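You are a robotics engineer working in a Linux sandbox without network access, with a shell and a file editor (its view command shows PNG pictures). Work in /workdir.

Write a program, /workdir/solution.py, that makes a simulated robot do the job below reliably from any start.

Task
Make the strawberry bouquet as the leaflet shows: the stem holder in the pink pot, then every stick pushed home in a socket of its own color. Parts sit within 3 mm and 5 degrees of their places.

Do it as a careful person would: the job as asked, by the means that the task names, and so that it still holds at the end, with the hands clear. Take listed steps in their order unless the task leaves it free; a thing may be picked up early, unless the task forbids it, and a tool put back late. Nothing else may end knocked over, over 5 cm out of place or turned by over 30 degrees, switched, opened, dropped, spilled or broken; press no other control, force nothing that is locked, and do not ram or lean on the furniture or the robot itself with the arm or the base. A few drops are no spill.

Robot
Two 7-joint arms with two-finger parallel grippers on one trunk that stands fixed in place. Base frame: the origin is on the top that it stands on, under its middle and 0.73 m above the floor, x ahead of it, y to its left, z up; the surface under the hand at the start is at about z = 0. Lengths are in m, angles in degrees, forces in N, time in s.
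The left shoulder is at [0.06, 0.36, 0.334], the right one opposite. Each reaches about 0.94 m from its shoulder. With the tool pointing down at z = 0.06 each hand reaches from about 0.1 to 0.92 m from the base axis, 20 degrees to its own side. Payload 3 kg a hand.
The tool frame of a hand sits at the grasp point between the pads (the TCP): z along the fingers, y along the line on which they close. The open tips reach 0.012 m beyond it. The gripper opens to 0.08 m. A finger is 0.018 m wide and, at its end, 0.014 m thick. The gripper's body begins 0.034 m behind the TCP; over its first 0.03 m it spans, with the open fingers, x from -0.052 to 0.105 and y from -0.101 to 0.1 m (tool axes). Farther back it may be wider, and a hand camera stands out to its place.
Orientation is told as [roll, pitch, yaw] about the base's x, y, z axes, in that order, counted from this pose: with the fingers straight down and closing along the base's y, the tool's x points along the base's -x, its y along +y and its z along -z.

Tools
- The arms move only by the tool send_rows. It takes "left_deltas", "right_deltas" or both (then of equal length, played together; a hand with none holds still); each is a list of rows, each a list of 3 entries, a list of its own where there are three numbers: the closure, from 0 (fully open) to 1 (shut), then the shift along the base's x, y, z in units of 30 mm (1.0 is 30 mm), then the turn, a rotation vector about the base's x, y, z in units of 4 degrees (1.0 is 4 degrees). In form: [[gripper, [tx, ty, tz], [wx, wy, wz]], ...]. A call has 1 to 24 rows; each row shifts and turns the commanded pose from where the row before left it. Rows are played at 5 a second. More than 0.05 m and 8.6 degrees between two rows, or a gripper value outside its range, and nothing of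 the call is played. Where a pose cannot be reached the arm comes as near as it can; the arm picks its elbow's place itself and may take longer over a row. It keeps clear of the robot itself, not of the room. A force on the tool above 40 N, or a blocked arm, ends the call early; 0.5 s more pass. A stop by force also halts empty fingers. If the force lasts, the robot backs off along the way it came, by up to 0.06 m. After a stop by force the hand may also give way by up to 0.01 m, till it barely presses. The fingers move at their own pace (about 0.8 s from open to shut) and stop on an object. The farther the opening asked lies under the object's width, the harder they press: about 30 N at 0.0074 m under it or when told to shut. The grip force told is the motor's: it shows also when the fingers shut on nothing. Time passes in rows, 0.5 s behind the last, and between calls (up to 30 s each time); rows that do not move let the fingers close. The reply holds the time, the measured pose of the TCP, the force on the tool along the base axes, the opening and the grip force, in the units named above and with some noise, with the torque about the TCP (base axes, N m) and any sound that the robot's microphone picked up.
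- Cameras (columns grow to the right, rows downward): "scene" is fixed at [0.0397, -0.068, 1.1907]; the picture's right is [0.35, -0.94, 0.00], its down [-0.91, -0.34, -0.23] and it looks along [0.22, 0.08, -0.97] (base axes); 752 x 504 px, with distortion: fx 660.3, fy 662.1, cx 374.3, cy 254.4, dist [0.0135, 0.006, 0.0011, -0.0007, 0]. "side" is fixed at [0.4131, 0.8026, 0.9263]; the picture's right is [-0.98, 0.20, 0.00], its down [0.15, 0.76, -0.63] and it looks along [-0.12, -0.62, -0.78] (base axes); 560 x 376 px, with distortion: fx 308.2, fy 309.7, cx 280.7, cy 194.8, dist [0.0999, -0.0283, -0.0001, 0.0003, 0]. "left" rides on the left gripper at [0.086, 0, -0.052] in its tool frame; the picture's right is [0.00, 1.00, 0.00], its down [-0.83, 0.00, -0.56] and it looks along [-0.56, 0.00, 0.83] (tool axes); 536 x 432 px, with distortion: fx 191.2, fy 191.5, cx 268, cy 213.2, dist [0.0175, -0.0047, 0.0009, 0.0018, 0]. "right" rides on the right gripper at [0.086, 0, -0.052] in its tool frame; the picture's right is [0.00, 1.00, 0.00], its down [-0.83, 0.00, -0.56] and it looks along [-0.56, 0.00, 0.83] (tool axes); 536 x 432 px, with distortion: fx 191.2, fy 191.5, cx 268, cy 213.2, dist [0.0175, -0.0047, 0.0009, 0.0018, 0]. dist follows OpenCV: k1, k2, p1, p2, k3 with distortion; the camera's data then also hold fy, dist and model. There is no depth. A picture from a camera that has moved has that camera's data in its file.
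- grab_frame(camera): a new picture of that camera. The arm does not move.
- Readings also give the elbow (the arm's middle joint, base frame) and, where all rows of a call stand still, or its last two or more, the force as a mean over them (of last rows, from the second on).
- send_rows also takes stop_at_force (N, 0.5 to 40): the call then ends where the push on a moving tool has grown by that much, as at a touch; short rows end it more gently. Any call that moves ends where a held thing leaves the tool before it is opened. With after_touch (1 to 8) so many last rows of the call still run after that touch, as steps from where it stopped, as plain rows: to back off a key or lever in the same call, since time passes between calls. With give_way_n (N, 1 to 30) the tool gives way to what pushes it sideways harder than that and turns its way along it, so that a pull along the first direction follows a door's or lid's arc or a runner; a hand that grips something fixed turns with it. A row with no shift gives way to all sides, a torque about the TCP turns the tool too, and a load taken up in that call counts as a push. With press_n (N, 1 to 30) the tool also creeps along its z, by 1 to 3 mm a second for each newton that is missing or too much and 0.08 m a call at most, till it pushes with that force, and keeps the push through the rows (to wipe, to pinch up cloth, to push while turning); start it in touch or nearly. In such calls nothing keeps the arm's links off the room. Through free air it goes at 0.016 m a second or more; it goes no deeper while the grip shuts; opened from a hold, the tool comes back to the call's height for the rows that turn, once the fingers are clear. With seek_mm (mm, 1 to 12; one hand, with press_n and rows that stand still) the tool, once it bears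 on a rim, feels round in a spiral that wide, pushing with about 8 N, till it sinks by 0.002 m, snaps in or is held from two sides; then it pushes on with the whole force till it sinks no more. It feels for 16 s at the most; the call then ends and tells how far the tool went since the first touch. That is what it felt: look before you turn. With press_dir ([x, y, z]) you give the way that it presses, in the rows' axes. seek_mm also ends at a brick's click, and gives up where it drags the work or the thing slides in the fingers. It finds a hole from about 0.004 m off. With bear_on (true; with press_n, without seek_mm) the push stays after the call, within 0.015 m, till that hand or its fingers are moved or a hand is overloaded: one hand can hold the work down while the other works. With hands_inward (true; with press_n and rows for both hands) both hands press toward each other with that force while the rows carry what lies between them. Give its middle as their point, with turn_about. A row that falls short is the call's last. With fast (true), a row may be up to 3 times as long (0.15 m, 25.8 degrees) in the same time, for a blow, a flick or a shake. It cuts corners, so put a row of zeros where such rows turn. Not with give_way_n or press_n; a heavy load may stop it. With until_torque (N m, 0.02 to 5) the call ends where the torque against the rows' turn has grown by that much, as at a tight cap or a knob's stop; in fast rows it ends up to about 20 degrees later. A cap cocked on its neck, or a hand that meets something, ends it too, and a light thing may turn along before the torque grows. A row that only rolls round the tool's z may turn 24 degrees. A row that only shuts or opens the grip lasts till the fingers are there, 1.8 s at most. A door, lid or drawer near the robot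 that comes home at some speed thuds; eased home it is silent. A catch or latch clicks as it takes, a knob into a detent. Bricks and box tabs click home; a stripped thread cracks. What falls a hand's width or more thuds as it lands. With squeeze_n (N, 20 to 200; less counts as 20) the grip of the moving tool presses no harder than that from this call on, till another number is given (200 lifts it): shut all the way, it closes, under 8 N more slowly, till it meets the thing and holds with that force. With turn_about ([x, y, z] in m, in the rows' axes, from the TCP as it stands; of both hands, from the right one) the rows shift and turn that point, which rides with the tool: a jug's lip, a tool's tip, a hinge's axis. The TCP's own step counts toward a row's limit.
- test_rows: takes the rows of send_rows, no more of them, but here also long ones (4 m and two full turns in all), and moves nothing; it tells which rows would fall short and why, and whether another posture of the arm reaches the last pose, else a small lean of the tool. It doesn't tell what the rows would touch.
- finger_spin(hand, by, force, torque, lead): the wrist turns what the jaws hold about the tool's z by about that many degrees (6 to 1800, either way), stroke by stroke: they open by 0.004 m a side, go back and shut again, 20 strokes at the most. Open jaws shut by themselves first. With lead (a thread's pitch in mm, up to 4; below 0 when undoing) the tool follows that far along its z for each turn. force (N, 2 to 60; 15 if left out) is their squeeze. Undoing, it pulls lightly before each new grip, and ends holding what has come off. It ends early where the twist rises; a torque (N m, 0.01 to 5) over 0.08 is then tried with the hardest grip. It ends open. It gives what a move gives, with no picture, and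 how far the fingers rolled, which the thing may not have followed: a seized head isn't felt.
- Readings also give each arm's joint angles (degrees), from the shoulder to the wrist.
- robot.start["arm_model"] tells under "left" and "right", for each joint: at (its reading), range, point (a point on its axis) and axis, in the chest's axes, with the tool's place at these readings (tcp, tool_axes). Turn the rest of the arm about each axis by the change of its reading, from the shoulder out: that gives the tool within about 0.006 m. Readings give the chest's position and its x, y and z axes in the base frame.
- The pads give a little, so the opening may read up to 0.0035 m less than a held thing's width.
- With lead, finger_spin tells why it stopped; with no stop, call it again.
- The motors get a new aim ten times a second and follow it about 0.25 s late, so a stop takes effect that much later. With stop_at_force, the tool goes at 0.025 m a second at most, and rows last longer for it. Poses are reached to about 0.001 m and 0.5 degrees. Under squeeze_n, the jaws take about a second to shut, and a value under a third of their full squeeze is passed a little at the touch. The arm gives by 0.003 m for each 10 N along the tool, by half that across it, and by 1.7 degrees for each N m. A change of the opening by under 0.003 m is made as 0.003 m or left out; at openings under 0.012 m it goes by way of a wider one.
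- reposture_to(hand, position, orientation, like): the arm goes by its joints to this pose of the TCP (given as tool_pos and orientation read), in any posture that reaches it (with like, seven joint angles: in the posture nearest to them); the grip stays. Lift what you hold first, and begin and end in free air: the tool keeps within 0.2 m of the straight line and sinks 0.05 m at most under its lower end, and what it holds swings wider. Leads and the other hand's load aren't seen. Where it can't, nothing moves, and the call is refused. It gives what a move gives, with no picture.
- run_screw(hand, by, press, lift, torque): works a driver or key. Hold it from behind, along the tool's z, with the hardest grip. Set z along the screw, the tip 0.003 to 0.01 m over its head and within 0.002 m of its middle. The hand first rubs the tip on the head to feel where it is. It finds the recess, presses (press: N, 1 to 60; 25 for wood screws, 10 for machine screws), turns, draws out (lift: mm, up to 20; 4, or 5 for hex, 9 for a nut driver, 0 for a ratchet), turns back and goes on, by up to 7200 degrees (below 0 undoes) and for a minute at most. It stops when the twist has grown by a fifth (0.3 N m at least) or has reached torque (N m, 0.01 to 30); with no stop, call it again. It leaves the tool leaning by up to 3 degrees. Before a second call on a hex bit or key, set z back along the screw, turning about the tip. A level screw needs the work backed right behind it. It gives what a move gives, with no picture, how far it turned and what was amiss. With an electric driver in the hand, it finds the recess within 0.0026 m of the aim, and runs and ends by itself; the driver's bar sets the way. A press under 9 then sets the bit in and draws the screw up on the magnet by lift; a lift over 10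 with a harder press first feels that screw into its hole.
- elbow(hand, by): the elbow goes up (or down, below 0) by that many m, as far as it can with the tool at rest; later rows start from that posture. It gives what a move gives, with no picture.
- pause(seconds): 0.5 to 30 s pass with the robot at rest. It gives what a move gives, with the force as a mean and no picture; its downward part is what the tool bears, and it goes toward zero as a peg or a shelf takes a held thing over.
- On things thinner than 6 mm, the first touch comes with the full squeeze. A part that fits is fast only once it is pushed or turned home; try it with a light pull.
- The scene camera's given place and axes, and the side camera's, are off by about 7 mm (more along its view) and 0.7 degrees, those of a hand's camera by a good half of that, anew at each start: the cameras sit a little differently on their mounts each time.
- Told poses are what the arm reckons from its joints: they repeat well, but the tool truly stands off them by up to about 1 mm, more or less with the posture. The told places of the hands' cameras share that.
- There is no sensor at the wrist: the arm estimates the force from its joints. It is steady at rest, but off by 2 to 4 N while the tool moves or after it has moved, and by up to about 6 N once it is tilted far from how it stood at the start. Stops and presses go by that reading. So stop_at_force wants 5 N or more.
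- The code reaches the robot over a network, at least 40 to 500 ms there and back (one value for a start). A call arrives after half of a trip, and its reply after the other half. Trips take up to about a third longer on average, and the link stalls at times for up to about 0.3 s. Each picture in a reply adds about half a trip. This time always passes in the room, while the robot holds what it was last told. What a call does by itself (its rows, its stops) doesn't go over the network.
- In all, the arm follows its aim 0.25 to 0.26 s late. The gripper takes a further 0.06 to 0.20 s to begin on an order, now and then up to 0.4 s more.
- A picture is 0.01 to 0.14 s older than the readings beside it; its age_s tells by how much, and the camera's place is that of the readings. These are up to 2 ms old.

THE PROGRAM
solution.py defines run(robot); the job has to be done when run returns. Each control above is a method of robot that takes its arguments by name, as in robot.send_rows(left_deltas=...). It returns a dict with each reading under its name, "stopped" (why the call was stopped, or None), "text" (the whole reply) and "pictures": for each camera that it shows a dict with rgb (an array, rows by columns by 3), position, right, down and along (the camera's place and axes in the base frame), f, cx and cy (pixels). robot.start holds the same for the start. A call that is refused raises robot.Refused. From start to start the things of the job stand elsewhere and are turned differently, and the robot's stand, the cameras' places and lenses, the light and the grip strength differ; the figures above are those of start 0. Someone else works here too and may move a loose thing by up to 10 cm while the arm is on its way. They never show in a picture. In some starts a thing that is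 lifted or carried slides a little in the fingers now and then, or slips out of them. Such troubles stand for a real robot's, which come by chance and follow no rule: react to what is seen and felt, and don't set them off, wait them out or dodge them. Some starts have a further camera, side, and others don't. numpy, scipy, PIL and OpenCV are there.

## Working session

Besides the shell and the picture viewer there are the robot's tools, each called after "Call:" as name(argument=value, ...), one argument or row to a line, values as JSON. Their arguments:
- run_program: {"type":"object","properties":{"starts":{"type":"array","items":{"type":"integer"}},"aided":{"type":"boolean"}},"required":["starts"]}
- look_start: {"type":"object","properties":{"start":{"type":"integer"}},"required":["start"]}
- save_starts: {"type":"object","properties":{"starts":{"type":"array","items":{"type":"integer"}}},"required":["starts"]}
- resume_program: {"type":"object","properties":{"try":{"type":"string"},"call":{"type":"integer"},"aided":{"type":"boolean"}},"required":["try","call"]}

Start 0 reads:
time_s: 0.0
left_tool_pos: [0.515, 0.2199, 0.2993]
left_orientation: [-0.1, 0.1, 0.2]
left_force: [0.0, 0.0, 0.0]
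left_moment: [0.0, 0.0, 0.0]
left_opening: 0.08
left_grip_force: 0.1
left_joint angles: [11.8, -10.0, 5.2, 135.0, 1.2, 55.0, 16.4]
left_elbow: [0.0841, 0.347, 0.6591]
right_tool_pos: [0.6102, -0.2184, 0.3794]
right_orientation: [0.0, 0.0, 0.1]
right_force: [0.0, 0.0, 0.0]
right_moment: [0.0, 0.0, 0.0]
right_opening: 0.08
right_grip_force: 0.0
right_joint angles: [9.0, 1.7, 5.5, 109.3, -0.2, 69.0, 14.5]
right_elbow: [0.149, -0.338, 0.6471]
chest position: [0.0, 0.0001, 0.334]
chest axes: [[1.0, 0.0004, 0.0], [-0.0004, 1.0, 0.0], [0.0, 0.0, 1.0]]
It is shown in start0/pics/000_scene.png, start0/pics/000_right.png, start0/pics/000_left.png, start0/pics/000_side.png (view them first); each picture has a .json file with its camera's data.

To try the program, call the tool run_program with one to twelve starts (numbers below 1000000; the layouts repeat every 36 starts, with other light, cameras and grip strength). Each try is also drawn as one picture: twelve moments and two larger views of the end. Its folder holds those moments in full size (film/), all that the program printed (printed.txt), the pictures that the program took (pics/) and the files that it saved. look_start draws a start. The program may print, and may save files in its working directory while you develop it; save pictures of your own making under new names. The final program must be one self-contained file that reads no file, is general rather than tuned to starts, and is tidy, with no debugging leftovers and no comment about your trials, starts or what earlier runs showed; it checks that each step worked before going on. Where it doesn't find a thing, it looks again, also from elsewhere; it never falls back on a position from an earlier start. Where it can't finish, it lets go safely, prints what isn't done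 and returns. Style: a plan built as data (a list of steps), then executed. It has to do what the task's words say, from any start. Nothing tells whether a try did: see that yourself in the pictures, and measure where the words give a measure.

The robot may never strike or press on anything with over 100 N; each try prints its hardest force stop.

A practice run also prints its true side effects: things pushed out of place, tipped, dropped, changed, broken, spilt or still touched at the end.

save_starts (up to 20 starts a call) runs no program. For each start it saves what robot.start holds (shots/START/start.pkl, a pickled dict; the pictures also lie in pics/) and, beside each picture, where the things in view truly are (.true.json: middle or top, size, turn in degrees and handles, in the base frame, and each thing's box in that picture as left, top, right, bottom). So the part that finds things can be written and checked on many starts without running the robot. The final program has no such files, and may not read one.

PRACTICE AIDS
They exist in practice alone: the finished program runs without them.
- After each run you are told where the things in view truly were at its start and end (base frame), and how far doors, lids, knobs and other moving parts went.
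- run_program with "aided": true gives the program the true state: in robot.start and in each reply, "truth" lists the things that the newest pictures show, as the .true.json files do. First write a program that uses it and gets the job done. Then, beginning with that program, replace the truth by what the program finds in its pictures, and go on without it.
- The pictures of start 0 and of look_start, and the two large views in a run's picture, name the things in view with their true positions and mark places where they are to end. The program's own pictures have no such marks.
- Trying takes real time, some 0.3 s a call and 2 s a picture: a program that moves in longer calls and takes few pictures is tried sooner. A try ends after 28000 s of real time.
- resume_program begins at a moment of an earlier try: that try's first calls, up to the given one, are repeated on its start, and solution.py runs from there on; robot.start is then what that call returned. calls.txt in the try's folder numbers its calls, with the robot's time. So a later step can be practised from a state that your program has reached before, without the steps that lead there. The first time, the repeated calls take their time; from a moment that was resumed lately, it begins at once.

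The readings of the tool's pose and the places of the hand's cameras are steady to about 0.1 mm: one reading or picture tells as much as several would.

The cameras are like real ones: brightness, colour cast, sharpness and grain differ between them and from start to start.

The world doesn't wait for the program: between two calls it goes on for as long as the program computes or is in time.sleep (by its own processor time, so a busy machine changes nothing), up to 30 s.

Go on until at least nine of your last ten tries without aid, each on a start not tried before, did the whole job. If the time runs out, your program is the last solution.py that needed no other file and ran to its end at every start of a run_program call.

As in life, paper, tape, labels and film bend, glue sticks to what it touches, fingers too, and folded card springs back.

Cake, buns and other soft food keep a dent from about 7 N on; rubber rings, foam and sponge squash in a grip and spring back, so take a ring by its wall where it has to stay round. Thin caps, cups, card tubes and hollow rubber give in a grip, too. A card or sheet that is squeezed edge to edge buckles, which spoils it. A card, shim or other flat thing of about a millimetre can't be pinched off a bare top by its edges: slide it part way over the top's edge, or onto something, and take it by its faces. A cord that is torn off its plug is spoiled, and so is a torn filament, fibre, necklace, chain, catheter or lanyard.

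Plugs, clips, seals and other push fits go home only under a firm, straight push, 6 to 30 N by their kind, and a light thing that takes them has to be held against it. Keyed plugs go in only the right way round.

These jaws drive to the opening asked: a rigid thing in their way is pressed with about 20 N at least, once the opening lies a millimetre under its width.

```bash
cd /workdir; ls -laR . | head -50; nproc; free -g; python3 -c "import cv2, numpy, scipy; print(cv2.__version__, numpy.__version__, scipy.__version__)"; for f in start0/pics/*.json; do echo $f; cat $f; echo; done
```

```text
.:
total 16
drwxr-xr-x  4 agent agent 4096 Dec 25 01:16 .
drwxr-xr-x 22 root  root  4096 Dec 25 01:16 ..
drwxr-xr-x  2 agent agent 4096 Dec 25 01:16 pics
drwxr-xr-x  3 agent agent 4096 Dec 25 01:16 start0

./pics:
total 8
drwxr-xr-x 2 agent agent 4096 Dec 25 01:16 .
drwxr-xr-x 4 agent agent 4096 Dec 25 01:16 ..

./start0:
total 12
drwxr-xr-x 3 agent agent 4096 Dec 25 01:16 .
drwxr-xr-x 4 agent agent 4096 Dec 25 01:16 ..
drwxr-xr-x 2 agent agent 4096 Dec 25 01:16 pics

./start0/pics:
total 1544
drwxr-xr-x 2 agent agent   4096 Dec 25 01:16 .
drwxr-xr-x 3 agent agent   4096 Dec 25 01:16 ..
-rw-r--r-- 1 agent agent    271 Jan  1  1970 000_left.json
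-rw-r--r-- 1 agent agent 267436 Jan  1  1970 000_left.png
-rw-r--r-- 1 agent agent    272 Jan  1  1970 000_right.json
-rw-r--r-- 1 agent agent 322835 Jan  1  1970 000_right.png
-rw-r--r-- 1 agent agent    275 Jan  1  1970 000_scene.json
-rw-r--r-- 1 agent agent 598742 Jan  1  1970 000_scene.png
-rw-r--r-- 1 agent agent    277 Jan  1  1970 000_side.json
-rw-r--r-- 1 agent agent 357677 Jan  1  1970 000_side.png
2
               total        used        free      shared  buff/cache   available
Mem:               3           0           3           0           0           3
Swap:              0           0           0
4.12.0 2.3.5 1.16.1
start0/pics/000_left.json
{"position": [0.4279, 0.2181, 0.3514], "right": [-0.0037, 1.0, 0.0007], "down": [0.828, 0.0026, 0.5607], "along": [0.5607, 0.0027, -0.828], "f": 191.2, "cx": 268.0, "cy": 213.2, "fy": 191.5, "dist": [0.0175, -0.0047, 0.0009, 0.0018, 0], "model": "radial", "age_s": 0.045}
start0/pics/000_right.json
{"position": [0.5248, -0.2197, 0.4332], "right": [-0.0019, 1.0, 0.0018], "down": [0.8272, 0.0006, 0.562], "along": [0.562, 0.0026, -0.8272], "f": 191.2, "cx": 268.0, "cy": 213.2, "fy": 191.5, "dist": [0.0175, -0.0047, 0.0009, 0.0018, 0], "model": "radial", "age_s": 0.022}
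start0/pics/000_scene.json
{"position": [0.0397, -0.068, 1.1907], "right": [0.3539, -0.9353, 0.0], "down": [-0.9098, -0.3442, -0.2319], "along": [0.2169, 0.0821, -0.9727], "f": 660.3, "cx": 374.3, "cy": 254.4, "fy": 662.1, "dist": [0.0135, 0.006, 0.0011, -0.0007, 0], "model": "radial", "age_s": 0.071}
start0/pics/000_side.json
{"position": [0.4131, 0.8026, 0.9263], "right": [-0.9803, 0.1975, 0.0], "down": [0.1534, 0.7614, -0.6299], "along": [-0.1244, -0.6175, -0.7767], "f": 308.2, "cx": 280.7, "cy": 194.8, "fy": 309.7, "dist": [0.0999, -0.0283, -0.0001, 0.0003, 0], "model": "radial", "age_s": 0.058}
```

View /workdir/start0/pics/000_scene.png

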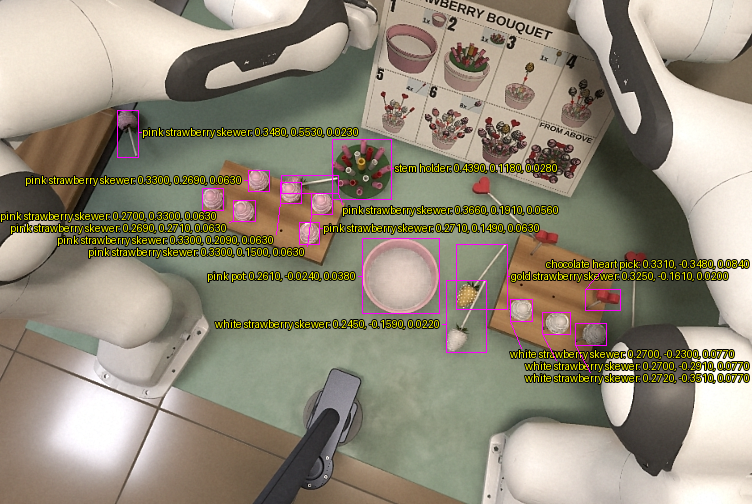

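View /workdir/start0/pics/000_right.png

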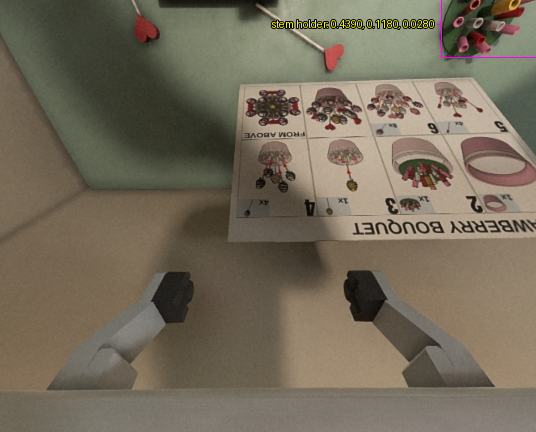

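View /workdir/start0/pics/000_left.png

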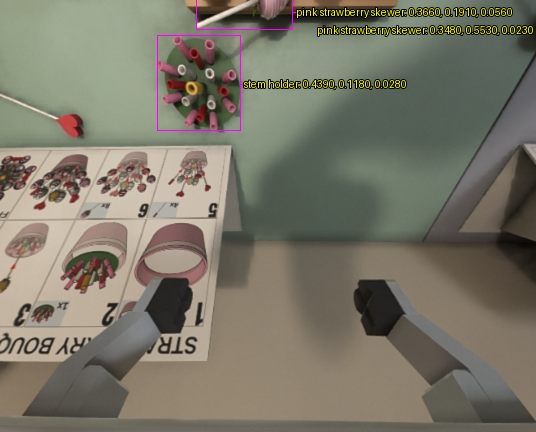

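View /workdir/start0/pics/000_side.png

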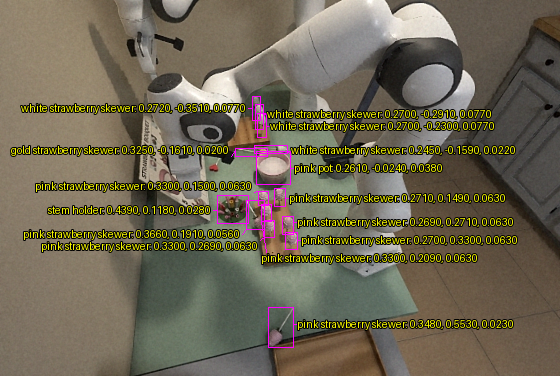

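Call:
save_starts(
  starts=[0,1,2,3,4,5,6,7,8,9,10,11,12,13,14,15,16,17,18,19],
)

```text
shots/0: start.pkl, pics/000_scene.true.json, pics/000_right.true.json, pics/000_left.true.json, pics/000_side.true.json
shots/1: start.pkl, pics/000_scene.true.json, pics/000_right.true.json, pics/000_left.true.json, pics/000_side.true.json
shots/2: start.pkl, pics/000_scene.true.json, pics/000_right.true.json, pics/000_left.true.json, pics/000_side.true.json
shots/3: start.pkl, pics/000_scene.true.json, pics/000_right.true.json, pics/000_left.true.json, pics/000_side.true.json
shots/4: start.pkl, pics/000_scene.true.json, pics/000_right.true.json, pics/000_left.true.json, pics/000_side.true.json
shots/5: start.pkl, pics/000_scene.true.json, pics/000_right.true.json, pics/000_left.true.json, pics/000_side.true.json
shots/6: start.pkl, pics/000_scene.true.json, pics/000_right.true.json, pics/000_left.true.json, pics/000_side.true.json
shots/7: start.pkl, pics/000_scene.true.json, pics/000_right.true.json, pics/000_left.true.json, pics/000_side.true.json
shots/8: start.pkl, pics/000_scene.true.json, pics/000_right.true.json, pics/000_left.true.json, pics/000_side.true.json
shots/9: start.pkl, pics/000_scene.true.json, pics/000_right.true.json, pics/000_left.true.json, pics/000_side.true.json
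shots/10: start.pkl, pics/000_scene.true.json, pics/000_right.true.json, pics/000_left.true.json, pics/000_side.true.json
shots/11: start.pkl, pics/000_scene.true.json, pics/000_right.true.json, pics/000_left.true.json, pics/000_side.true.json
shots/12: start.pkl, pics/000_scene.true.json, pics/000_right.true.json, pics/000_left.true.json, pics/000_side.true.json
shots/13: start.pkl, pics/000_scene.true.json, pics/000_right.true.json, pics/000_left.true.json, pics/000_side.true.json
shots/14: start.pkl, pics/000_scene.true.json, pics/000_right.true.json, pics/000_left.true.json, pics/000_side.true.json
shots/15: start.pkl, pics/000_scene.true.json, pics/000_right.true.json, pics/000_left.true.json, pics/000_side.true.json
shots/16: start.pkl, pics/000_scene.true.json, pics/000_right.true.json, pics/000_left.true.json, pics/000_side.true.json
shots/17: start.pkl, pics/000_scene.true.json, pics/000_right.true.json, pics/000_left.true.json, pics/000_side.true.json
shots/18: start.pkl, pics/000_scene.true.json, pics/000_right.true.json, pics/000_left.true.json, pics/000_side.true.json
shots/19: start.pkl, pics/000_scene.true.json, pics/000_right.true.json, pics/000_left.true.json, pics/000_side.true.json
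```

Call:
look_start(
  start=1,
)

```text
time_s: 0.0
left_tool_pos: [0.5826, 0.2543, 0.3288]
left_orientation: [0.0, 0.1, 0.1]
left_force: [0.0, 0.0, 0.0]
left_moment: [0.0, 0.0, 0.0]
left_opening: 0.0799
left_grip_force: 0.1
left_joint angles: [5.3, -2.2, 6.1, 121.6, 0.2, 60.6, 11.3]
left_elbow: [0.1291, 0.3451, 0.6528]
right_tool_pos: [0.6438, -0.2712, 0.3424]
right_orientation: [0.0, 0.0, 0.0]
right_force: [0.0, 0.0, 0.0]
right_moment: [0.0, 0.0, 0.0]
right_opening: 0.0799
right_grip_force: 0.0
right_joint angles: [4.5, 6.9, 4.3, 108.2, -0.6, 64.9, 9.0]
right_elbow: [0.1788, -0.3439, 0.638]
chest position: [-0.0, -0.0, 0.3339]
chest axes: [[1.0, 0.0004, 0.0], [-0.0004, 1.0, 0.0], [0.0, 0.0, 1.0]]
pictures: runs/002_start1/pics/000_scene.png, runs/002_start1/pics/000_right.png, runs/002_start1/pics/000_left.png, runs/002_start1/pics/000_side.png
```

```bash
cd /workdir; ls -R shots/0 runs; python3 - <<'E'
import pickle, json
s=pickle.load(open('shots/0/start.pkl','rb'))
for k,v in s.items():
    if k=='pictures':
        for c,p in v.items(): print(c,{a:(b if a!='rgb' else b.shape) for a,b in p.items()})
    else: print(k,repr(v))
E
cat shots/0/pics/000_scene.true.json
```

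```text
runs:
002_start1

runs/002_start1:
pics

runs/002_start1/pics:
000_left.json
000_left.png
000_right.json
000_right.png
000_scene.json
000_scene.png
000_side.json
000_side.png

shots/0:
pics
start.pkl

shots/0/pics:
000_left.json
000_left.png
000_left.true.json
000_right.json
000_right.png
000_right.true.json
000_scene.json
000_scene.png
000_scene.true.json
000_side.json
000_side.png
000_side.true.json
stopped None
text 'time_s: 0.0\nleft_tool_pos: [0.515, 0.2199, 0.2993]\nleft_orientation: [-0.1, 0.1, 0.2]\nleft_force: [0.0, 0.0, 0.0]\nleft_moment: [0.0, 0.0, 0.0]\nleft_opening: 0.08\nleft_grip_force: 0.1\nleft_joint angles: [11.8, -10.0, 5.2, 135.0, 1.2, 55.0, 16.4]\nleft_elbow: [0.0841, 0.347, 0.6591]\nright_tool_pos: [0.6102, -0.2184, 0.3794]\nright_orientation: [0.0, 0.0, 0.1]\nright_force: [0.0, 0.0, 0.0]\nright_moment: [0.0, 0.0, 0.0]\nright_opening: 0.08\nright_grip_force: 0.0\nright_joint angles: [9.0, 1.7, 5.5, 109.3, -0.2, 69.0, 14.5]\nright_elbow: [0.149, -0.338, 0.6471]\nchest position: [0.0, 0.0001, 0.334]\nchest axes: [[1.0, 0.0004, 0.0], [-0.0004, 1.0, 0.0], [0.0, 0.0, 1.0]]'
time_s 0.0
left_tool_pos [0.515, 0.2199, 0.2993]
left_orientation [-0.1, 0.1, 0.2]
left_force [0.0, 0.0, 0.0]
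left_moment [0.0, 0.0, 0.0]
left_opening 0.08
left_grip_force 0.1
left_joint angles [11.8, -10.0, 5.2, 135.0, 1.2, 55.0, 16.4]
left_elbow [0.0841, 0.347, 0.6591]
right_tool_pos [0.6102, -0.2184, 0.3794]
right_orientation [0.0, 0.0, 0.1]
right_force [0.0, 0.0, 0.0]
right_moment [0.0, 0.0, 0.0]
right_opening 0.08
right_grip_force 0.0
right_joint angles [9.0, 1.7, 5.5, 109.3, -0.2, 69.0, 14.5]
right_elbow [0.149, -0.338, 0.6471]
chest position [0.0, 0.0001, 0.334]
chest axes [[1.0, 0.0004, 0.0], [-0.0004, 1.0, 0.0], [0.0, 0.0, 1.0]]
scene {'position': array([ 0.0397, -0.068 ,  1.1907]), 'right': array([ 0.3539, -0.9353,  0.    ]), 'down': array([-0.9098, -0.3442, -0.2319]), 'along': array([ 0.2169,  0.0821, -0.9727]), 'f': 660.3, 'cx': 374.3, 'cy': 254.4, 'fy': 662.1, 'dist': array([ 0.0135,  0.006 ,  0.0011, -0.0007,  0.    ]), 'model': 'radial', 'age_s': 0.071, 'rgb': (504, 752, 3)}
right {'position': array([ 0.5248, -0.2197,  0.4332]), 'right': array([-0.0019,  1.    ,  0.0018]), 'down': array([8.272e-01, 6.000e-04, 5.620e-01]), 'along': array([ 0.562 ,  0.0026, -0.8272]), 'f': 191.2, 'cx': 268.0, 'cy': 213.2, 'fy': 191.5, 'dist': array([ 0.0175, -0.0047,  0.0009,  0.0018,  0.    ]), 'model': 'radial', 'age_s': 0.022, 'rgb': (432, 536, 3)}
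left {'position': array([0.4279, 0.2181, 0.3514]), 'right': array([-3.7e-03,  1.0e+00,  7.0e-04]), 'down': array([0.828 , 0.0026, 0.5607]), 'along': array([ 0.5607,  0.0027, -0.828 ]), 'f': 191.2, 'cx': 268.0, 'cy': 213.2, 'fy': 191.5, 'dist': array([ 0.0175, -0.0047,  0.0009,  0.0018,  0.    ]), 'model': 'radial', 'age_s': 0.045, 'rgb': (432, 536, 3)}
side {'position': array([0.4131, 0.8026, 0.9263]), 'right': array([-0.9803,  0.1975,  0.    ]), 'down': array([ 0.1534,  0.7614, -0.6299]), 'along': array([-0.1244, -0.6175, -0.7767]), 'f': 308.2, 'cx': 280.7, 'cy': 194.8, 'fy': 309.7, 'dist': array([ 0.0999, -0.0283, -0.0001,  0.0003,  0.    ]), 'model': 'radial', 'age_s': 0.058, 'rgb': (376, 560, 3)}
arm_model {'left': {'at': [11.76, -9.98, 5.21, 134.99, 1.22, 55.04, 16.36], 'range': [[-164.0, 164.0], [-99.0, 99.0], [-164.0, 164.0], [6.0, 174.0], [-164.0, 164.0], [-33.0, 179.0], [-209.0, 119.0]], 'point': [[0.06, 0.36, 0.0], [0.06, 0.36, 0.0], [0.0064, 0.3712, 0.3113], [0.0841, 0.3473, 0.3255], [0.4309, 0.2445, 0.1725], [0.4309, 0.2445, 0.1725], [0.5152, 0.2198, 0.0654]], 'axis': [[0.0, 0.0, -1.0], [0.2039, 0.979, 0.0], [0.1697, -0.0353, -0.9849], [0.2907, 0.9567, 0.0158], [-0.7859, 0.2293, 0.5742], [0.279, 0.9603, -0.0017], [0.0019, 0.0012, 1.0]], 'slides': [False, False, False, False, False, False, False], 'tcp': [0.515, 0.2197, -0.0346], 'tool_axes': [[-1.0, -0.0028, 0.0019], [-0.0028, 1.0, -0.0012], [-0.0019, -0.0012, -1.0]]}, 'right': {'at': [9.0, 1.73, 5.46, 109.34, -0.19, 68.96, 14.47], 'range': [[-164.0, 164.0], [-99.0, 99.0], [-164.0, 164.0], [6.0, 174.0], [-164.0, 164.0], [-33.0, 179.0], [-209.0, 119.0]], 'point': [[0.06, -0.36, 0.0], [0.06, -0.36, 0.0], [0.0694, -0.3585, 0.3159], [0.1493, -0.3379, 0.3134], [0.5249, -0.2408, 0.2524], [0.5249, -0.2408, 0.2524],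 [0.6101, -0.2188, 0.1453]], 'axis': [[0.0, 0.0, 1.0], [-0.1565, 0.9877, 0.0], [0.0299, 0.0047, 0.9995], [-0.2498, 0.9683, 0.0029], [0.9033, 0.2341, -0.3594], [-0.2509, 0.968, -0.0002], [-0.0004, -0.0003, -1.0]], 'slides': [False, False, False, False, False, False, False], 'tcp': [0.61, -0.2188, 0.0453], 'tool_axes': [[-1.0, -0.0011, 0.0004], [-0.0011, 1.0, -0.0003], [-0.0004, -0.0003, -1.0]]}}
{"time_s": 0.0, "things": [{"name": "pink pot", "centre": [0.261, -0.024, 0.038], "size": [0.132, 0.13, 0.076], "yaw": 93.0, "tilt": 0, "foot_top_z": [0.0, 0.076], "box": [362, 238, 439, 313]}, {"name": "stem holder", "centre": [0.439, 0.118, 0.028], "size": [0.109, 0.109, 0.055], "yaw": -96.0, "tilt": 0, "foot_top_z": [0.0, 0.055], "box": [332, 139, 391, 199]}, {"name": "gold strawberry skewer", "centre": [0.325, -0.161, 0.02], "size": [0.034, 0.034, 0.143], "yaw": -105.0, "tilt": 96, "foot_top_z": [-0.008, 0.048], "box": [456, 244, 507, 309]}, {"name": "white strawberry skewer", "centre": [0.27, -0.23, 0.077], "size": [0.034, 0.034, 0.143], "yaw": 175.0, "tilt": 1, "foot_top_z": [0.006, 0.149], "box": [510, 299, 532, 321]}, {"name": "white strawberry skewer", "centre": [0.27, -0.291, 0.077], "size": [0.034, 0.034, 0.143], "yaw": 18.0, "tilt": 1, "foot_top_z": [0.006, 0.149], "box": [542, 312, 570, 334]}, {"name": "white strawberry skewer", "centre": [0.272, -0.351, 0.077], "size": [0.034, 0.034, 0.143], "yaw": -60.0, "tilt": 2, "foot_top_z": [0.006, 0.149], "box": [575, 323, 606, 345]}, {"name": "white strawberry skewer", "centre": [0.245, -0.159, 0.022], "size": [0.034, 0.034, 0.143], "yaw": -71.0, "tilt": 100, "foot_top_z": [-0.011, 0.056], "box": [446, 280, 486, 352]}, {"name": "pink strawberry skewer", "centre": [0.27, 0.33, 0.063], "size": [0.035, 0.034, 0.115], "yaw": -114.0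, "tilt": 1, "foot_top_z": [0.006, 0.121], "box": [202, 188, 223, 210]}, {"name": "pink strawberry skewer", "centre": [0.269, 0.271, 0.063], "size": [0.035, 0.034, 0.115], "yaw": -103.0, "tilt": 2, "foot_top_z": [0.005, 0.121], "box": [233, 200, 255, 221]}, {"name": "pink strawberry skewer", "centre": [0.366, 0.191, 0.056], "size": [0.035, 0.034, 0.115], "yaw": -176.0, "tilt": 112, "foot_top_z": [0.012, 0.099], "box": [281, 175, 338, 193]}, {"name": "pink strawberry skewer", "centre": [0.271, 0.149, 0.063], "size": [0.035, 0.034, 0.115], "yaw": -6.0, "tilt": 1, "foot_top_z": [0.006, 0.121], "box": [299, 222, 319, 244]}, {"name": "pink strawberry skewer", "centre": [0.348, 0.553, 0.023], "size": [0.035, 0.034, 0.115], "yaw": 136.0, "tilt": 104, "foot_top_z": [-0.011, 0.056], "box": [117, 110, 138, 157]}, {"name": "pink strawberry skewer", "centre": [0.33, 0.269, 0.063], "size": [0.035, 0.034, 0.115], "yaw": -129.0, "tilt": 1, "foot_top_z": [0.006, 0.121], "box": [248, 170, 269, 191]}, {"name": "pink strawberry skewer", "centre": [0.33, 0.209, 0.063], "size": [0.035, 0.034, 0.115], "yaw": -82.0, "tilt": 2, "foot_top_z": [0.005, 0.122], "box": [280, 182, 301, 203]}, {"name": "pink strawberry skewer", "centre": [0.33, 0.15, 0.063], "size": [0.035, 0.034, 0.115], "yaw": -115.0, "tilt": 1, "foot_top_z": [0.006, 0.121], "box": [311, 193, 332, 214]}, {"name": "chocolate heart pick", "centre": [0.331, -0.348, 0.084], "size": [0.036, 0.012, 0.156], "yaw": 92.0, "tilt": 1, "foot_top_z": [0.006, 0.163], "box": [585, 289, 620, 310]}]}
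```

View /workdir/runs/002_start1/pics/000_scene.png

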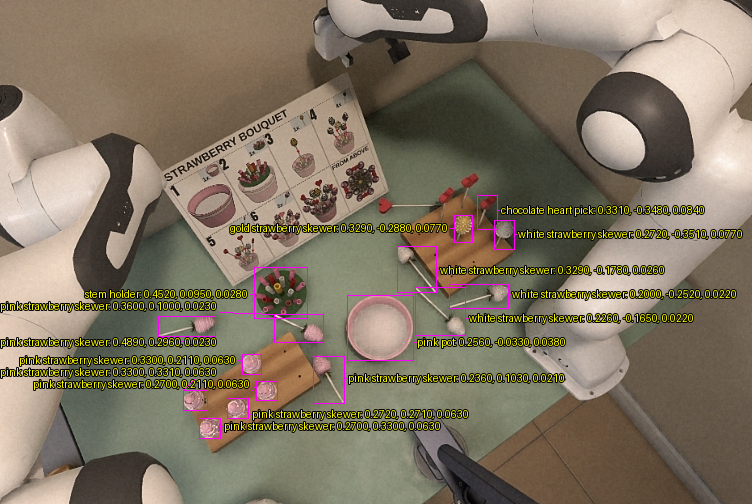

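Call:
save_starts(
  starts=[20,21,22,23,24,25,26,27,28,29,30,31,32,33,34,35],
)

```text
shots/20: start.pkl, pics/000_scene.true.json, pics/000_right.true.json, pics/000_left.true.json, pics/000_side.true.json
shots/21: start.pkl, pics/000_scene.true.json, pics/000_right.true.json, pics/000_left.true.json, pics/000_side.true.json
shots/22: start.pkl, pics/000_scene.true.json, pics/000_right.true.json, pics/000_left.true.json, pics/000_side.true.json
shots/23: start.pkl, pics/000_scene.true.json, pics/000_right.true.json, pics/000_left.true.json, pics/000_side.true.json
shots/24: start.pkl, pics/000_scene.true.json, pics/000_right.true.json, pics/000_left.true.json, pics/000_side.true.json
shots/25: start.pkl, pics/000_scene.true.json, pics/000_right.true.json, pics/000_left.true.json, pics/000_side.true.json
shots/26: start.pkl, pics/000_scene.true.json, pics/000_right.true.json, pics/000_left.true.json, pics/000_side.true.json
shots/27: start.pkl, pics/000_scene.true.json, pics/000_right.true.json, pics/000_left.true.json, pics/000_side.true.json
shots/28: start.pkl, pics/000_scene.true.json, pics/000_right.true.json, pics/000_left.true.json, pics/000_side.true.json
shots/29: start.pkl, pics/000_scene.true.json, pics/000_right.true.json, pics/000_left.true.json, pics/000_side.true.json
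shots/30: start.pkl, pics/000_scene.true.json, pics/000_right.true.json, pics/000_left.true.json, pics/000_side.true.json
shots/31: start.pkl, pics/000_scene.true.json, pics/000_right.true.json, pics/000_left.true.json, pics/000_side.true.json
shots/32: start.pkl, pics/000_scene.true.json, pics/000_right.true.json, pics/000_left.true.json, pics/000_side.true.json
shots/33: start.pkl, pics/000_scene.true.json, pics/000_right.true.json, pics/000_left.true.json, pics/000_side.true.json
shots/34: start.pkl, pics/000_scene.true.json, pics/000_right.true.json, pics/000_left.true.json, pics/000_side.true.json
shots/35: start.pkl, pics/000_scene.true.json, pics/000_right.true.json, pics/000_left.true.json, pics/000_side.true.json
```

```bash
cd /workdir; python3 - <<'E'
import json,glob,os
for s in range(20):
    print('---',s, [os.path.basename(f) for f in glob.glob(f'shots/{s}/pics/*.png')])
    seen={}
    for f in sorted(glob.glob(f'shots/{s}/pics/*.true.json')):
        for t in json.load(open(f))['things']:
            seen[(t['name'],tuple(t['centre']))]=t
    for k,t in sorted(seen.items()):
        if t['tilt']>6 or 'skewer' not in t['name']:
            print('  ',t['name'],t['centre'],t['size'],t['yaw'],t['tilt'],t['foot_top_z'], {a:b for a,b in t.items() if a not in('name','centre','size','yaw','tilt','foot_top_z','box')})
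    print('  n',len(seen))
E
```

```text
--- 0 ['000_scene.png', '000_left.png', '000_right.png', '000_side.png']
   chocolate heart pick [0.331, -0.348, 0.084] [0.036, 0.012, 0.156] 92.0 1 [0.006, 0.163] {}
   gold strawberry skewer [0.325, -0.161, 0.02] [0.034, 0.034, 0.143] -105.0 96 [-0.008, 0.048] {}
   pink pot [0.261, -0.024, 0.038] [0.132, 0.13, 0.076] 93.0 0 [0.0, 0.076] {}
   pink strawberry skewer [0.348, 0.553, 0.023] [0.035, 0.034, 0.115] 136.0 104 [-0.011, 0.056] {}
   pink strawberry skewer [0.366, 0.191, 0.056] [0.035, 0.034, 0.115] -176.0 112 [0.012, 0.099] {}
   stem holder [0.439, 0.118, 0.028] [0.109, 0.109, 0.055] -96.0 0 [0.0, 0.055] {}
   white strawberry skewer [0.245, -0.159, 0.022] [0.034, 0.034, 0.143] -71.0 100 [-0.011, 0.056] {}
  n 16
--- 1 ['000_scene.png', '000_left.png', '000_right.png', '000_side.png']
   chocolate heart pick [0.331, -0.348, 0.084] [0.036, 0.012, 0.156] 92.0 1 [0.006, 0.163] {}
   pink pot [0.256, -0.033, 0.038] [0.132, 0.13, 0.076] 61.0 0 [0.0, 0.076] {}
   pink strawberry skewer [0.236, 0.103, 0.021] [0.035, 0.034, 0.115] 90.0 100 [-0.006, 0.048] {}
   pink strawberry skewer [0.36, 0.1, 0.023] [0.035, 0.034, 0.115] -54.0 104 [-0.011, 0.056] {}
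   pink strawberry skewer [0.489, 0.296, 0.023] [0.035, 0.034, 0.115] -11.0 104 [-0.011, 0.056] {}
   stem holder [0.452, 0.095, 0.028] [0.109, 0.109, 0.055] -87.0 0 [0.0, 0.055] {}
   white strawberry skewer [0.2, -0.252, 0.022] [0.034, 0.034, 0.143] 11.0 100 [-0.011, 0.056] {}
   white strawberry skewer [0.226, -0.165, 0.022] [0.034, 0.034, 0.143] -51.0 100 [-0.011, 0.056] {}
   white strawberry skewer [0.329, -0.178, 0.026] [0.034, 0.034, 0.143] 161.0 104 [-0.009, 0.061] {}
  n 16
--- 2 ['000_scene.png', '000_left.png', '000_right.png', '000_side.png']
   chocolate heart pick [0.331, -0.448, 0.084] [0.036, 0.012, 0.156] 92.0 1 [0.006, 0.163] {}
   pink pot [0.286, -0.135, 0.038] [0.132, 0.13, 0.076] -77.0 0 [0.0, 0.076] {}
   pink strawberry skewer [0.244, 0.071, 0.056] [0.035, 0.034, 0.115] 86.0 112 [0.012, 0.099] {}
   pink strawberry skewer [0.27, -0.002, 0.019] [0.035, 0.034, 0.115] 64.0 96 [-0.005, 0.043] {}
   pink strawberry skewer [0.381, 0.166, 0.019] [0.035, 0.034, 0.115] -175.0 96 [-0.005, 0.043] {}
   pink strawberry skewer [0.389, 0.083, 0.012] [0.035, 0.034, 0.115] -3.0 81 [-0.021, 0.044] {}
   pink strawberry skewer [0.408, 0.281, 0.026] [0.035, 0.034, 0.115] -79.0 112 [-0.018, 0.069] {}
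   pink strawberry skewer [0.468, 0.35, 0.012] [0.035, 0.034, 0.115] -57.0 81 [-0.02, 0.043] {}
   stem holder [0.443, 0.029, 0.028] [0.109, 0.109, 0.055] -100.0 0 [0.0, 0.055] {}
   white strawberry skewer [0.201, -0.353, 0.022] [0.034, 0.034, 0.143] 20.0 100 [-0.011, 0.056] {}
   white strawberry skewer [0.306, -0.259, 0.022] [0.034, 0.034, 0.143] 144.0 100 [-0.011, 0.056] {}
   white strawberry skewer [0.36, -0.279, 0.022] [0.034, 0.034, 0.143] 134.0 100 [-0.011, 0.056] {}
  n 16
--- 3 ['000_scene.png', '000_left.png', '000_right.png', '000_side.png']
   chocolate heart pick [0.334, -0.353, 0.084] [0.036, 0.012, 0.156] 104.0 1 [0.006, 0.163] {}
   pink pot [0.286, -0.021, 0.038] [0.132, 0.13, 0.076] -16.0 0 [0.0, 0.076] {}
   pink strawberry skewer [0.273, 0.107, 0.023] [0.035, 0.034, 0.115] 70.0 104 [-0.011, 0.056] {}
   pink strawberry skewer [0.372, 0.272, 0.023] [0.035, 0.034, 0.115] 179.0 104 [-0.011, 0.056] {}
   stem holder [0.443, 0.135, 0.028] [0.109, 0.109, 0.055] 91.0 0 [0.0, 0.055] {}
   white strawberry skewer [0.197, -0.233, 0.022] [0.034, 0.034, 0.143] 5.0 100 [-0.011, 0.056] {}
   white strawberry skewer [0.32, -0.152, 0.022] [0.034, 0.034, 0.143] -32.0 100 [-0.011, 0.056] {}
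  n 16
--- 4 ['000_scene.png', '000_left.png', '000_right.png', '000_side.png']
   chocolate heart pick [0.33, -0.348, 0.084] [0.036, 0.012, 0.156] 92.0 1 [0.006, 0.163] {}
   gold strawberry skewer [0.158, -0.108, 0.02] [0.034, 0.034, 0.143] -107.0 96 [-0.008, 0.048] {}
   pink pot [0.334, -0.039, 0.038] [0.132, 0.13, 0.076] -96.0 0 [0.0, 0.076] {}
   pink strawberry skewer [0.157, 0.018, 0.023] [0.035, 0.034, 0.115] -83.0 104 [-0.011, 0.056] {}
   pink strawberry skewer [0.315, 0.109, 0.026] [0.035, 0.034, 0.115] -96.0 112 [-0.018, 0.069] {}
   pink strawberry skewer [0.353, 0.374, 0.023] [0.035, 0.034, 0.115] -131.0 104 [-0.011, 0.056] {}
   pink strawberry skewer [0.374, 0.242, 0.02] [0.035, 0.034, 0.115] -6.0 98 [-0.011, 0.05] {}
   stem holder [0.449, 0.11, 0.028] [0.109, 0.109, 0.055] -90.0 0 [0.0, 0.055] {}
   white strawberry skewer [0.252, -0.285, 0.061] [0.034, 0.034, 0.143] 120.0 111 [0.012, 0.11] {}
   white strawberry skewer [0.332, -0.118, 0.029] [0.034, 0.034, 0.143] 12.0 107 [-0.012, 0.07] {}
   white strawberry skewer [0.37, -0.156, 0.022] [0.034, 0.034, 0.143] -75.0 100 [-0.011, 0.056] {}
  n 16
--- 5 ['000_scene.png', '000_left.png', '000_right.png', '000_side.png']
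   chocolate heart pick [0.333, -0.229, 0.006] [0.036, 0.012, 0.156] -80.0 90 [0.0, 0.012] {}
   pink pot [0.322, -0.152, 0.038] [0.132, 0.13, 0.076] -4.0 0 [0.0, 0.076] {}
   pink strawberry skewer [0.27, -0.034, 0.023] [0.035, 0.034, 0.115] -112.0 104 [-0.011, 0.056] {}
   pink strawberry skewer [0.481, 0.198, 0.026] [0.035, 0.034, 0.115] 139.0 112 [-0.018, 0.069] {}
   pink strawberry skewer [0.543, 0.271, 0.023] [0.035, 0.034, 0.115] 173.0 104 [-0.011, 0.056] {}
   stem holder [0.445, 0.068, 0.028] [0.109, 0.109, 0.055] 1.0 0 [0.0, 0.055] {}
   white strawberry skewer [0.227, -0.363, 0.022] [0.034, 0.034, 0.143] -150.0 100 [-0.011, 0.056] {}
   white strawberry skewer [0.261, -0.29, 0.044] [0.034, 0.034, 0.143] -120.0 88 [0.017, 0.07] {}
  n 16
--- 6 ['000_scene.png', '000_left.png', '000_right.png', '000_side.png']
   chocolate heart pick [0.217, -0.209, 0.006] [0.036, 0.012, 0.156] -3.0 90 [0.0, 0.012] {}
   pink pot [0.324, -0.036, 0.038] [0.132, 0.13, 0.076] -85.0 0 [0.0, 0.076] {}
   pink strawberry skewer [0.296, 0.061, 0.023] [0.035, 0.034, 0.115] -47.0 104 [-0.011, 0.056] {}
   pink strawberry skewer [0.355, 0.083, 0.019] [0.035, 0.034, 0.115] 145.0 96 [-0.005, 0.043] {}
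   pink strawberry skewer [0.396, 0.219, 0.023] [0.035, 0.034, 0.115] 9.0 104 [-0.011, 0.056] {}
   stem holder [0.449, 0.11, 0.028] [0.109, 0.109, 0.055] -90.0 0 [0.0, 0.055] {}
   white strawberry skewer [0.204, -0.163, 0.022] [0.034, 0.034, 0.143] -25.0 100 [-0.011, 0.056] {}
   white strawberry skewer [0.351, -0.177, 0.026] [0.034, 0.034, 0.143] 159.0 104 [-0.009, 0.061] {}
  n 16
--- 7 ['000_scene.png', '000_left.png', '000_right.png', '000_side.png']
   chocolate heart pick [0.231, -0.216, 0.006] [0.036, 0.012, 0.156] -174.0 90 [-0.001, 0.012] {}
   pink pot [0.247, -0.028, 0.038] [0.132, 0.13, 0.076] 83.0 0 [0.0, 0.076] {}
   stem holder [0.429, 0.085, 0.028] [0.109, 0.109, 0.055] -90.0 0 [0.0, 0.055] {}
   white strawberry skewer [0.216, -0.278, 0.022] [0.034, 0.034, 0.143] -155.0 100 [-0.011, 0.056] {}
   white strawberry skewer [0.323, -0.227, 0.022] [0.034, 0.034, 0.143] 128.0 100 [-0.011, 0.056] {}
  n 16
--- 8 ['000_scene.png', '000_left.png', '000_right.png', '000_side.png']
   chocolate heart pick [0.331, -0.248, 0.084] [0.036, 0.012, 0.156] 92.0 1 [0.006, 0.163] {}
   gold strawberry skewer [0.508, 0.151, 0.02] [0.034, 0.034, 0.143] 8.0 96 [-0.008, 0.048] {}
   pink pot [0.284, 0.084, 0.038] [0.132, 0.13, 0.076] -84.0 0 [0.0, 0.076] {}
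   pink strawberry skewer [0.259, 0.462, 0.031] [0.035, 0.034, 0.115] 135.0 118 [-0.017, 0.078] {}
   pink strawberry skewer [0.262, 0.189, 0.023] [0.035, 0.034, 0.115] -99.0 104 [-0.011, 0.056] {}
   pink strawberry skewer [0.386, 0.248, 0.021] [0.035, 0.034, 0.115] -21.0 101 [-0.012, 0.055] {}
   stem holder [0.441, 0.218, 0.028] [0.109, 0.109, 0.055] -91.0 0 [0.0, 0.055] {}
   white strawberry skewer [0.12, -0.131, 0.022] [0.034, 0.034, 0.143] -129.0 100 [-0.011, 0.056] {}
   white strawberry skewer [0.241, -0.045, 0.022] [0.034, 0.034, 0.143] -31.0 100 [-0.011, 0.056] {}
  n 16
--- 9 ['000_scene.png', '000_left.png', '000_right.png', '000_side.png']
   chocolate heart pick [0.331, -0.251, 0.084] [0.036, 0.012, 0.156] 92.0 1 [0.006, 0.163] {}
   gold strawberry skewer [0.33, 0.051, 0.015] [0.034, 0.034, 0.143] -14.0 89 [-0.007, 0.037] {}
   pink pot [0.252, 0.106, 0.038] [0.132, 0.13, 0.076] -153.0 0 [0.0, 0.076] {}
   pink strawberry skewer [0.33, 0.476, 0.023] [0.035, 0.034, 0.115] -91.0 104 [-0.011, 0.056] {}
   pink strawberry skewer [0.383, 0.335, 0.023] [0.035, 0.034, 0.115] 161.0 104 [-0.011, 0.056] {}
   stem holder [0.445, 0.188, 0.028] [0.109, 0.109, 0.055] -101.0 0 [0.0, 0.055] {}
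   white strawberry skewer [0.184, -0.055, 0.022] [0.034, 0.034, 0.143] -51.0 100 [-0.011, 0.056] {}
   white strawberry skewer [0.188, -0.161, 0.022] [0.034, 0.034, 0.143] 12.0 100 [-0.011, 0.056] {}
   white strawberry skewer [0.408, -0.086, 0.027] [0.034, 0.034, 0.143] 91.0 106 [-0.012, 0.067] {}
  n 16
--- 10 ['000_scene.png', '000_left.png', '000_right.png', '000_side.png']
   chocolate heart pick [0.333, -0.344, 0.084] [0.036, 0.012, 0.156] 89.0 1 [0.006, 0.163] {}
   pink pot [0.269, -0.072, 0.038] [0.132, 0.13, 0.076] 1.0 0 [0.0, 0.076] {}
   pink strawberry skewer [0.226, 0.056, 0.023] [0.035, 0.034, 0.115] 63.0 104 [-0.011, 0.056] {}
   pink strawberry skewer [0.334, 0.068, 0.023] [0.035, 0.034, 0.115] -137.0 104 [-0.011, 0.056] {}
   pink strawberry skewer [0.52, 0.369, 0.022] [0.035, 0.034, 0.115] -85.0 104 [-0.015, 0.06] {}
   stem holder [0.449, 0.11, 0.028] [0.109, 0.109, 0.055] -90.0 0 [0.0, 0.055] {}
   white strawberry skewer [0.175, -0.259, 0.014] [0.034, 0.034, 0.143] -23.0 88 [-0.013, 0.04] {}
   white strawberry skewer [0.201, -0.18, 0.022] [0.034, 0.034, 0.143] 161.0 100 [-0.011, 0.056] {}
   white strawberry skewer [0.333, -0.162, 0.022] [0.034, 0.034, 0.143] -65.0 100 [-0.011, 0.056] {}
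  n 16
--- 11 ['000_scene.png', '000_left.png', '000_right.png', '000_side.png']
   chocolate heart pick [0.407, -0.121, 0.006] [0.036, 0.012, 0.156] 138.0 90 [0.0, 0.012] {}
   pink pot [0.262, -0.047, 0.038] [0.132, 0.13, 0.076] 87.0 0 [0.0, 0.076] {}
   pink strawberry skewer [0.23, 0.243, 0.05] [0.035, 0.034, 0.115] 115.0 98 [0.02, 0.08] {}
   pink strawberry skewer [0.248, 0.085, 0.023] [0.035, 0.034, 0.115] -99.0 104 [-0.011, 0.056] {}
   pink strawberry skewer [0.351, 0.079, 0.023] [0.035, 0.034, 0.115] -43.0 104 [-0.011, 0.056] {}
   stem holder [0.459, 0.106, 0.028] [0.109, 0.109, 0.055] -90.0 0 [0.0, 0.055] {}
   white strawberry skewer [0.195, -0.225, 0.022] [0.034, 0.034, 0.143] 30.0 100 [-0.011, 0.056] {}
   white strawberry skewer [0.275, -0.16, 0.023] [0.034, 0.034, 0.143] -178.0 101 [-0.011, 0.057] {}
  n 16
--- 12 ['000_scene.png', '000_left.png', '000_right.png', '000_side.png']
   chocolate heart pick [0.36, -0.35, 0.084] [0.036, 0.012, 0.156] 98.0 1 [0.006, 0.163] {}
   pink pot [0.29, -0.031, 0.038] [0.132, 0.13, 0.076] 89.0 0 [0.0, 0.076] {}
   pink strawberry skewer [0.221, 0.146, 0.023] [0.035, 0.034, 0.115] -169.0 104 [-0.011, 0.056] {}
   pink strawberry skewer [0.243, 0.07, 0.023] [0.035, 0.034, 0.115] -64.0 104 [-0.011, 0.056] {}
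   pink strawberry skewer [0.398, 0.159, 0.043] [0.035, 0.034, 0.115] -53.0 137 [-0.013, 0.1] {}
   pink strawberry skewer [0.473, 0.584, 0.02] [0.035, 0.034, 0.115] 156.0 100 [-0.013, 0.054] {}
   stem holder [0.44, 0.162, 0.028] [0.109, 0.109, 0.055] -95.0 0 [0.0, 0.055] {}
   white strawberry skewer [0.262, -0.259, 0.056] [0.034, 0.034, 0.143] -173.0 104 [0.021, 0.091] {}
   white strawberry skewer [0.275, -0.145, 0.022] [0.034, 0.034, 0.143] -88.0 100 [-0.011, 0.056] {}
   white strawberry skewer [0.493, 0.051, 0.021] [0.034, 0.034, 0.143] 20.0 97 [-0.01, 0.052] {}
  n 16
--- 13 ['000_scene.png', '000_left.png', '000_right.png', '000_side.png']
   chocolate heart pick [0.333, -0.354, 0.084] [0.036, 0.012, 0.156] 90.0 1 [0.006, 0.163] {}
   pink pot [0.331, -0.04, 0.038] [0.132, 0.13, 0.076] -90.0 0 [0.0, 0.076] {}
   pink strawberry skewer [0.22, 0.11, 0.023] [0.035, 0.034, 0.115] -105.0 104 [-0.011, 0.056] {}
   pink strawberry skewer [0.354, 0.084, 0.021] [0.035, 0.034, 0.115] 145.0 101 [-0.008, 0.05] {}
   pink strawberry skewer [0.465, 0.386, 0.023] [0.035, 0.034, 0.115] 92.0 104 [-0.011, 0.056] {}
   stem holder [0.449, 0.11, 0.028] [0.109, 0.109, 0.055] -90.0 0 [0.0, 0.055] {}
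   white strawberry skewer [0.208, -0.195, 0.022] [0.034, 0.034, 0.143] 32.0 100 [-0.011, 0.056] {}
   white strawberry skewer [0.309, -0.188, 0.026] [0.034, 0.034, 0.143] 173.0 104 [-0.009, 0.061] {}
  n 16
--- 14 ['000_scene.png', '000_left.png', '000_right.png', '000_side.png']
   chocolate heart pick [0.238, -0.162, 0.006] [0.036, 0.012, 0.156] 79.0 90 [0.0, 0.012] {}
   pink pot [0.259, -0.035, 0.038] [0.132, 0.13, 0.076] 23.0 0 [0.0, 0.076] {}
   pink strawberry skewer [0.358, 0.089, 0.018] [0.035, 0.034, 0.115] 62.0 94 [-0.004, 0.04] {}
   pink strawberry skewer [0.378, 0.37, 0.02] [0.035, 0.034, 0.115] -160.0 100 [-0.013, 0.054] {}
   pink strawberry skewer [0.417, 0.23, 0.022] [0.035, 0.034, 0.115] -168.0 104 [-0.015, 0.06] {}
   pink strawberry skewer [0.419, 0.608, 0.012] [0.035, 0.034, 0.115] -2.0 81 [-0.021, 0.044] {}
   pink strawberry skewer [0.42, 0.102, 0.022] [0.035, 0.034, 0.115] -75.0 103 [-0.009, 0.054] {}
   stem holder [0.455, 0.077, 0.028] [0.109, 0.109, 0.055] -87.0 0 [0.0, 0.055] {}
   white strawberry skewer [0.315, -0.184, 0.022] [0.034, 0.034, 0.143] 110.0 100 [-0.011, 0.056] {}
  n 16
--- 15 ['000_scene.png', '000_left.png', '000_right.png', '000_side.png']
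   chocolate heart pick [0.338, -0.353, 0.084] [0.036, 0.012, 0.156] 94.0 1 [0.006, 0.163] {}
   gold strawberry skewer [0.199, -0.254, 0.02] [0.034, 0.034, 0.143] 165.0 96 [-0.008, 0.048] {}
   pink pot [0.331, -0.04, 0.038] [0.132, 0.13, 0.076] -90.0 0 [0.0, 0.076] {}
   pink strawberry skewer [0.229, 0.031, 0.023] [0.035, 0.034, 0.115] 5.0 104 [-0.011, 0.056] {}
   pink strawberry skewer [0.332, 0.08, 0.023] [0.035, 0.034, 0.115] -106.0 104 [-0.011, 0.056] {}
   pink strawberry skewer [0.485, 0.59, 0.02] [0.035, 0.034, 0.115] -3.0 98 [-0.01, 0.05] {}
   stem holder [0.455, 0.108, 0.028] [0.109, 0.109, 0.055] -90.0 0 [0.0, 0.055] {}
   white strawberry skewer [0.234, -0.16, 0.022] [0.034, 0.034, 0.143] 136.0 100 [-0.011, 0.056] {}
   white strawberry skewer [0.486, 0.005, 0.025] [0.034, 0.034, 0.143] 29.0 104 [-0.015, 0.066] {}
  n 16
--- 16 ['000_scene.png', '000_left.png', '000_right.png', '000_side.png']
   chocolate heart pick [0.328, -0.35, 0.084] [0.036, 0.012, 0.156] 93.0 1 [0.006, 0.163] {}
   pink pot [0.259, -0.027, 0.038] [0.132, 0.13, 0.076] 175.0 0 [0.0, 0.076] {}
   pink strawberry skewer [0.291, 0.113, 0.051] [0.035, 0.034, 0.115] -37.0 101 [0.018, 0.085] {}
   pink strawberry skewer [0.322, 0.083, 0.023] [0.035, 0.034, 0.115] -95.0 104 [-0.011, 0.056] {}
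   stem holder [0.449, 0.11, 0.028] [0.109, 0.109, 0.055] -90.0 0 [0.0, 0.055] {}
   white strawberry skewer [0.21, -0.23, 0.026] [0.034, 0.034, 0.143] -124.0 104 [-0.009, 0.061] {}
  n 16
--- 17 ['000_scene.png', '000_left.png', '000_right.png', '000_side.png']
   chocolate heart pick [0.326, -0.35, 0.084] [0.036, 0.012, 0.156] 92.0 1 [0.006, 0.163] {}
   pink pot [0.266, -0.022, 0.038] [0.132, 0.13, 0.076] 136.0 0 [0.0, 0.076] {}
   stem holder [0.44, 0.102, 0.028] [0.109, 0.109, 0.055] -83.0 0 [0.0, 0.055] {}
   white strawberry skewer [0.346, -0.143, 0.022] [0.034, 0.034, 0.143] -52.0 100 [-0.011, 0.056] {}
   white strawberry skewer [0.407, -0.156, 0.027] [0.034, 0.034, 0.143] -49.0 106 [-0.012, 0.067] {}
  n 16
--- 18 ['000_scene.png', '000_left.png', '000_right.png', '000_side.png']
   chocolate heart pick [0.331, -0.348, 0.084] [0.036, 0.012, 0.156] 92.0 1 [0.006, 0.163] {}
   gold strawberry skewer [0.27, -0.291, 0.058] [0.034, 0.034, 0.143] -30.0 106 [0.015, 0.101] {}
   pink pot [0.292, -0.028, 0.038] [0.132, 0.13, 0.076] 84.0 0 [0.0, 0.076] {}
   pink strawberry skewer [0.244, 0.081, 0.023] [0.035, 0.034, 0.115] -104.0 104 [-0.011, 0.056] {}
   pink strawberry skewer [0.322, 0.334, 0.051] [0.035, 0.034, 0.115] 162.0 101 [0.018, 0.085] {}
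   pink strawberry skewer [0.447, 0.414, 0.012] [0.035, 0.034, 0.115] 10.0 81 [-0.021, 0.044] {}
   pink strawberry skewer [0.563, 0.513, 0.02] [0.035, 0.034, 0.115] -46.0 98 [-0.01, 0.05] {}
   stem holder [0.447, 0.082, 0.028] [0.109, 0.109, 0.055] -87.0 0 [0.0, 0.055] {}
   white strawberry skewer [0.14, -0.064, 0.022] [0.034, 0.034, 0.143] -137.0 100 [-0.011, 0.056] {}
   white strawberry skewer [0.364, -0.144, 0.022] [0.034, 0.034, 0.143] -58.0 100 [-0.011, 0.056] {}
  n 16
--- 19 ['000_scene.png', '000_left.png', '000_right.png', '000_side.png']
   chocolate heart pick [0.281, -0.298, 0.084] [0.036, 0.012, 0.156] 92.0 1 [0.006, 0.163] {}
   pink pot [0.233, -0.001, 0.038] [0.132, 0.13, 0.076] -172.0 0 [0.0, 0.076] {}
   pink strawberry skewer [0.196, 0.14, 0.023] [0.035, 0.034, 0.115] -117.0 104 [-0.011, 0.056] {}
   pink strawberry skewer [0.22, 0.251, 0.052] [0.035, 0.034, 0.115] 124.0 104 [0.015, 0.09] {}
   pink strawberry skewer [0.545, 0.285, 0.02] [0.035, 0.034, 0.115] 107.0 100 [-0.013, 0.054] {}
   stem holder [0.398, 0.152, 0.028] [0.109, 0.109, 0.055] -89.0 0 [0.0, 0.055] {}
   white strawberry skewer [0.172, -0.153, 0.022] [0.034, 0.034, 0.143] 159.0 100 [-0.011, 0.056] {}
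   white strawberry skewer [0.453, 0.019, 0.021] [0.034, 0.034, 0.143] 9.0 97 [-0.01, 0.052] {}
  n 16
```

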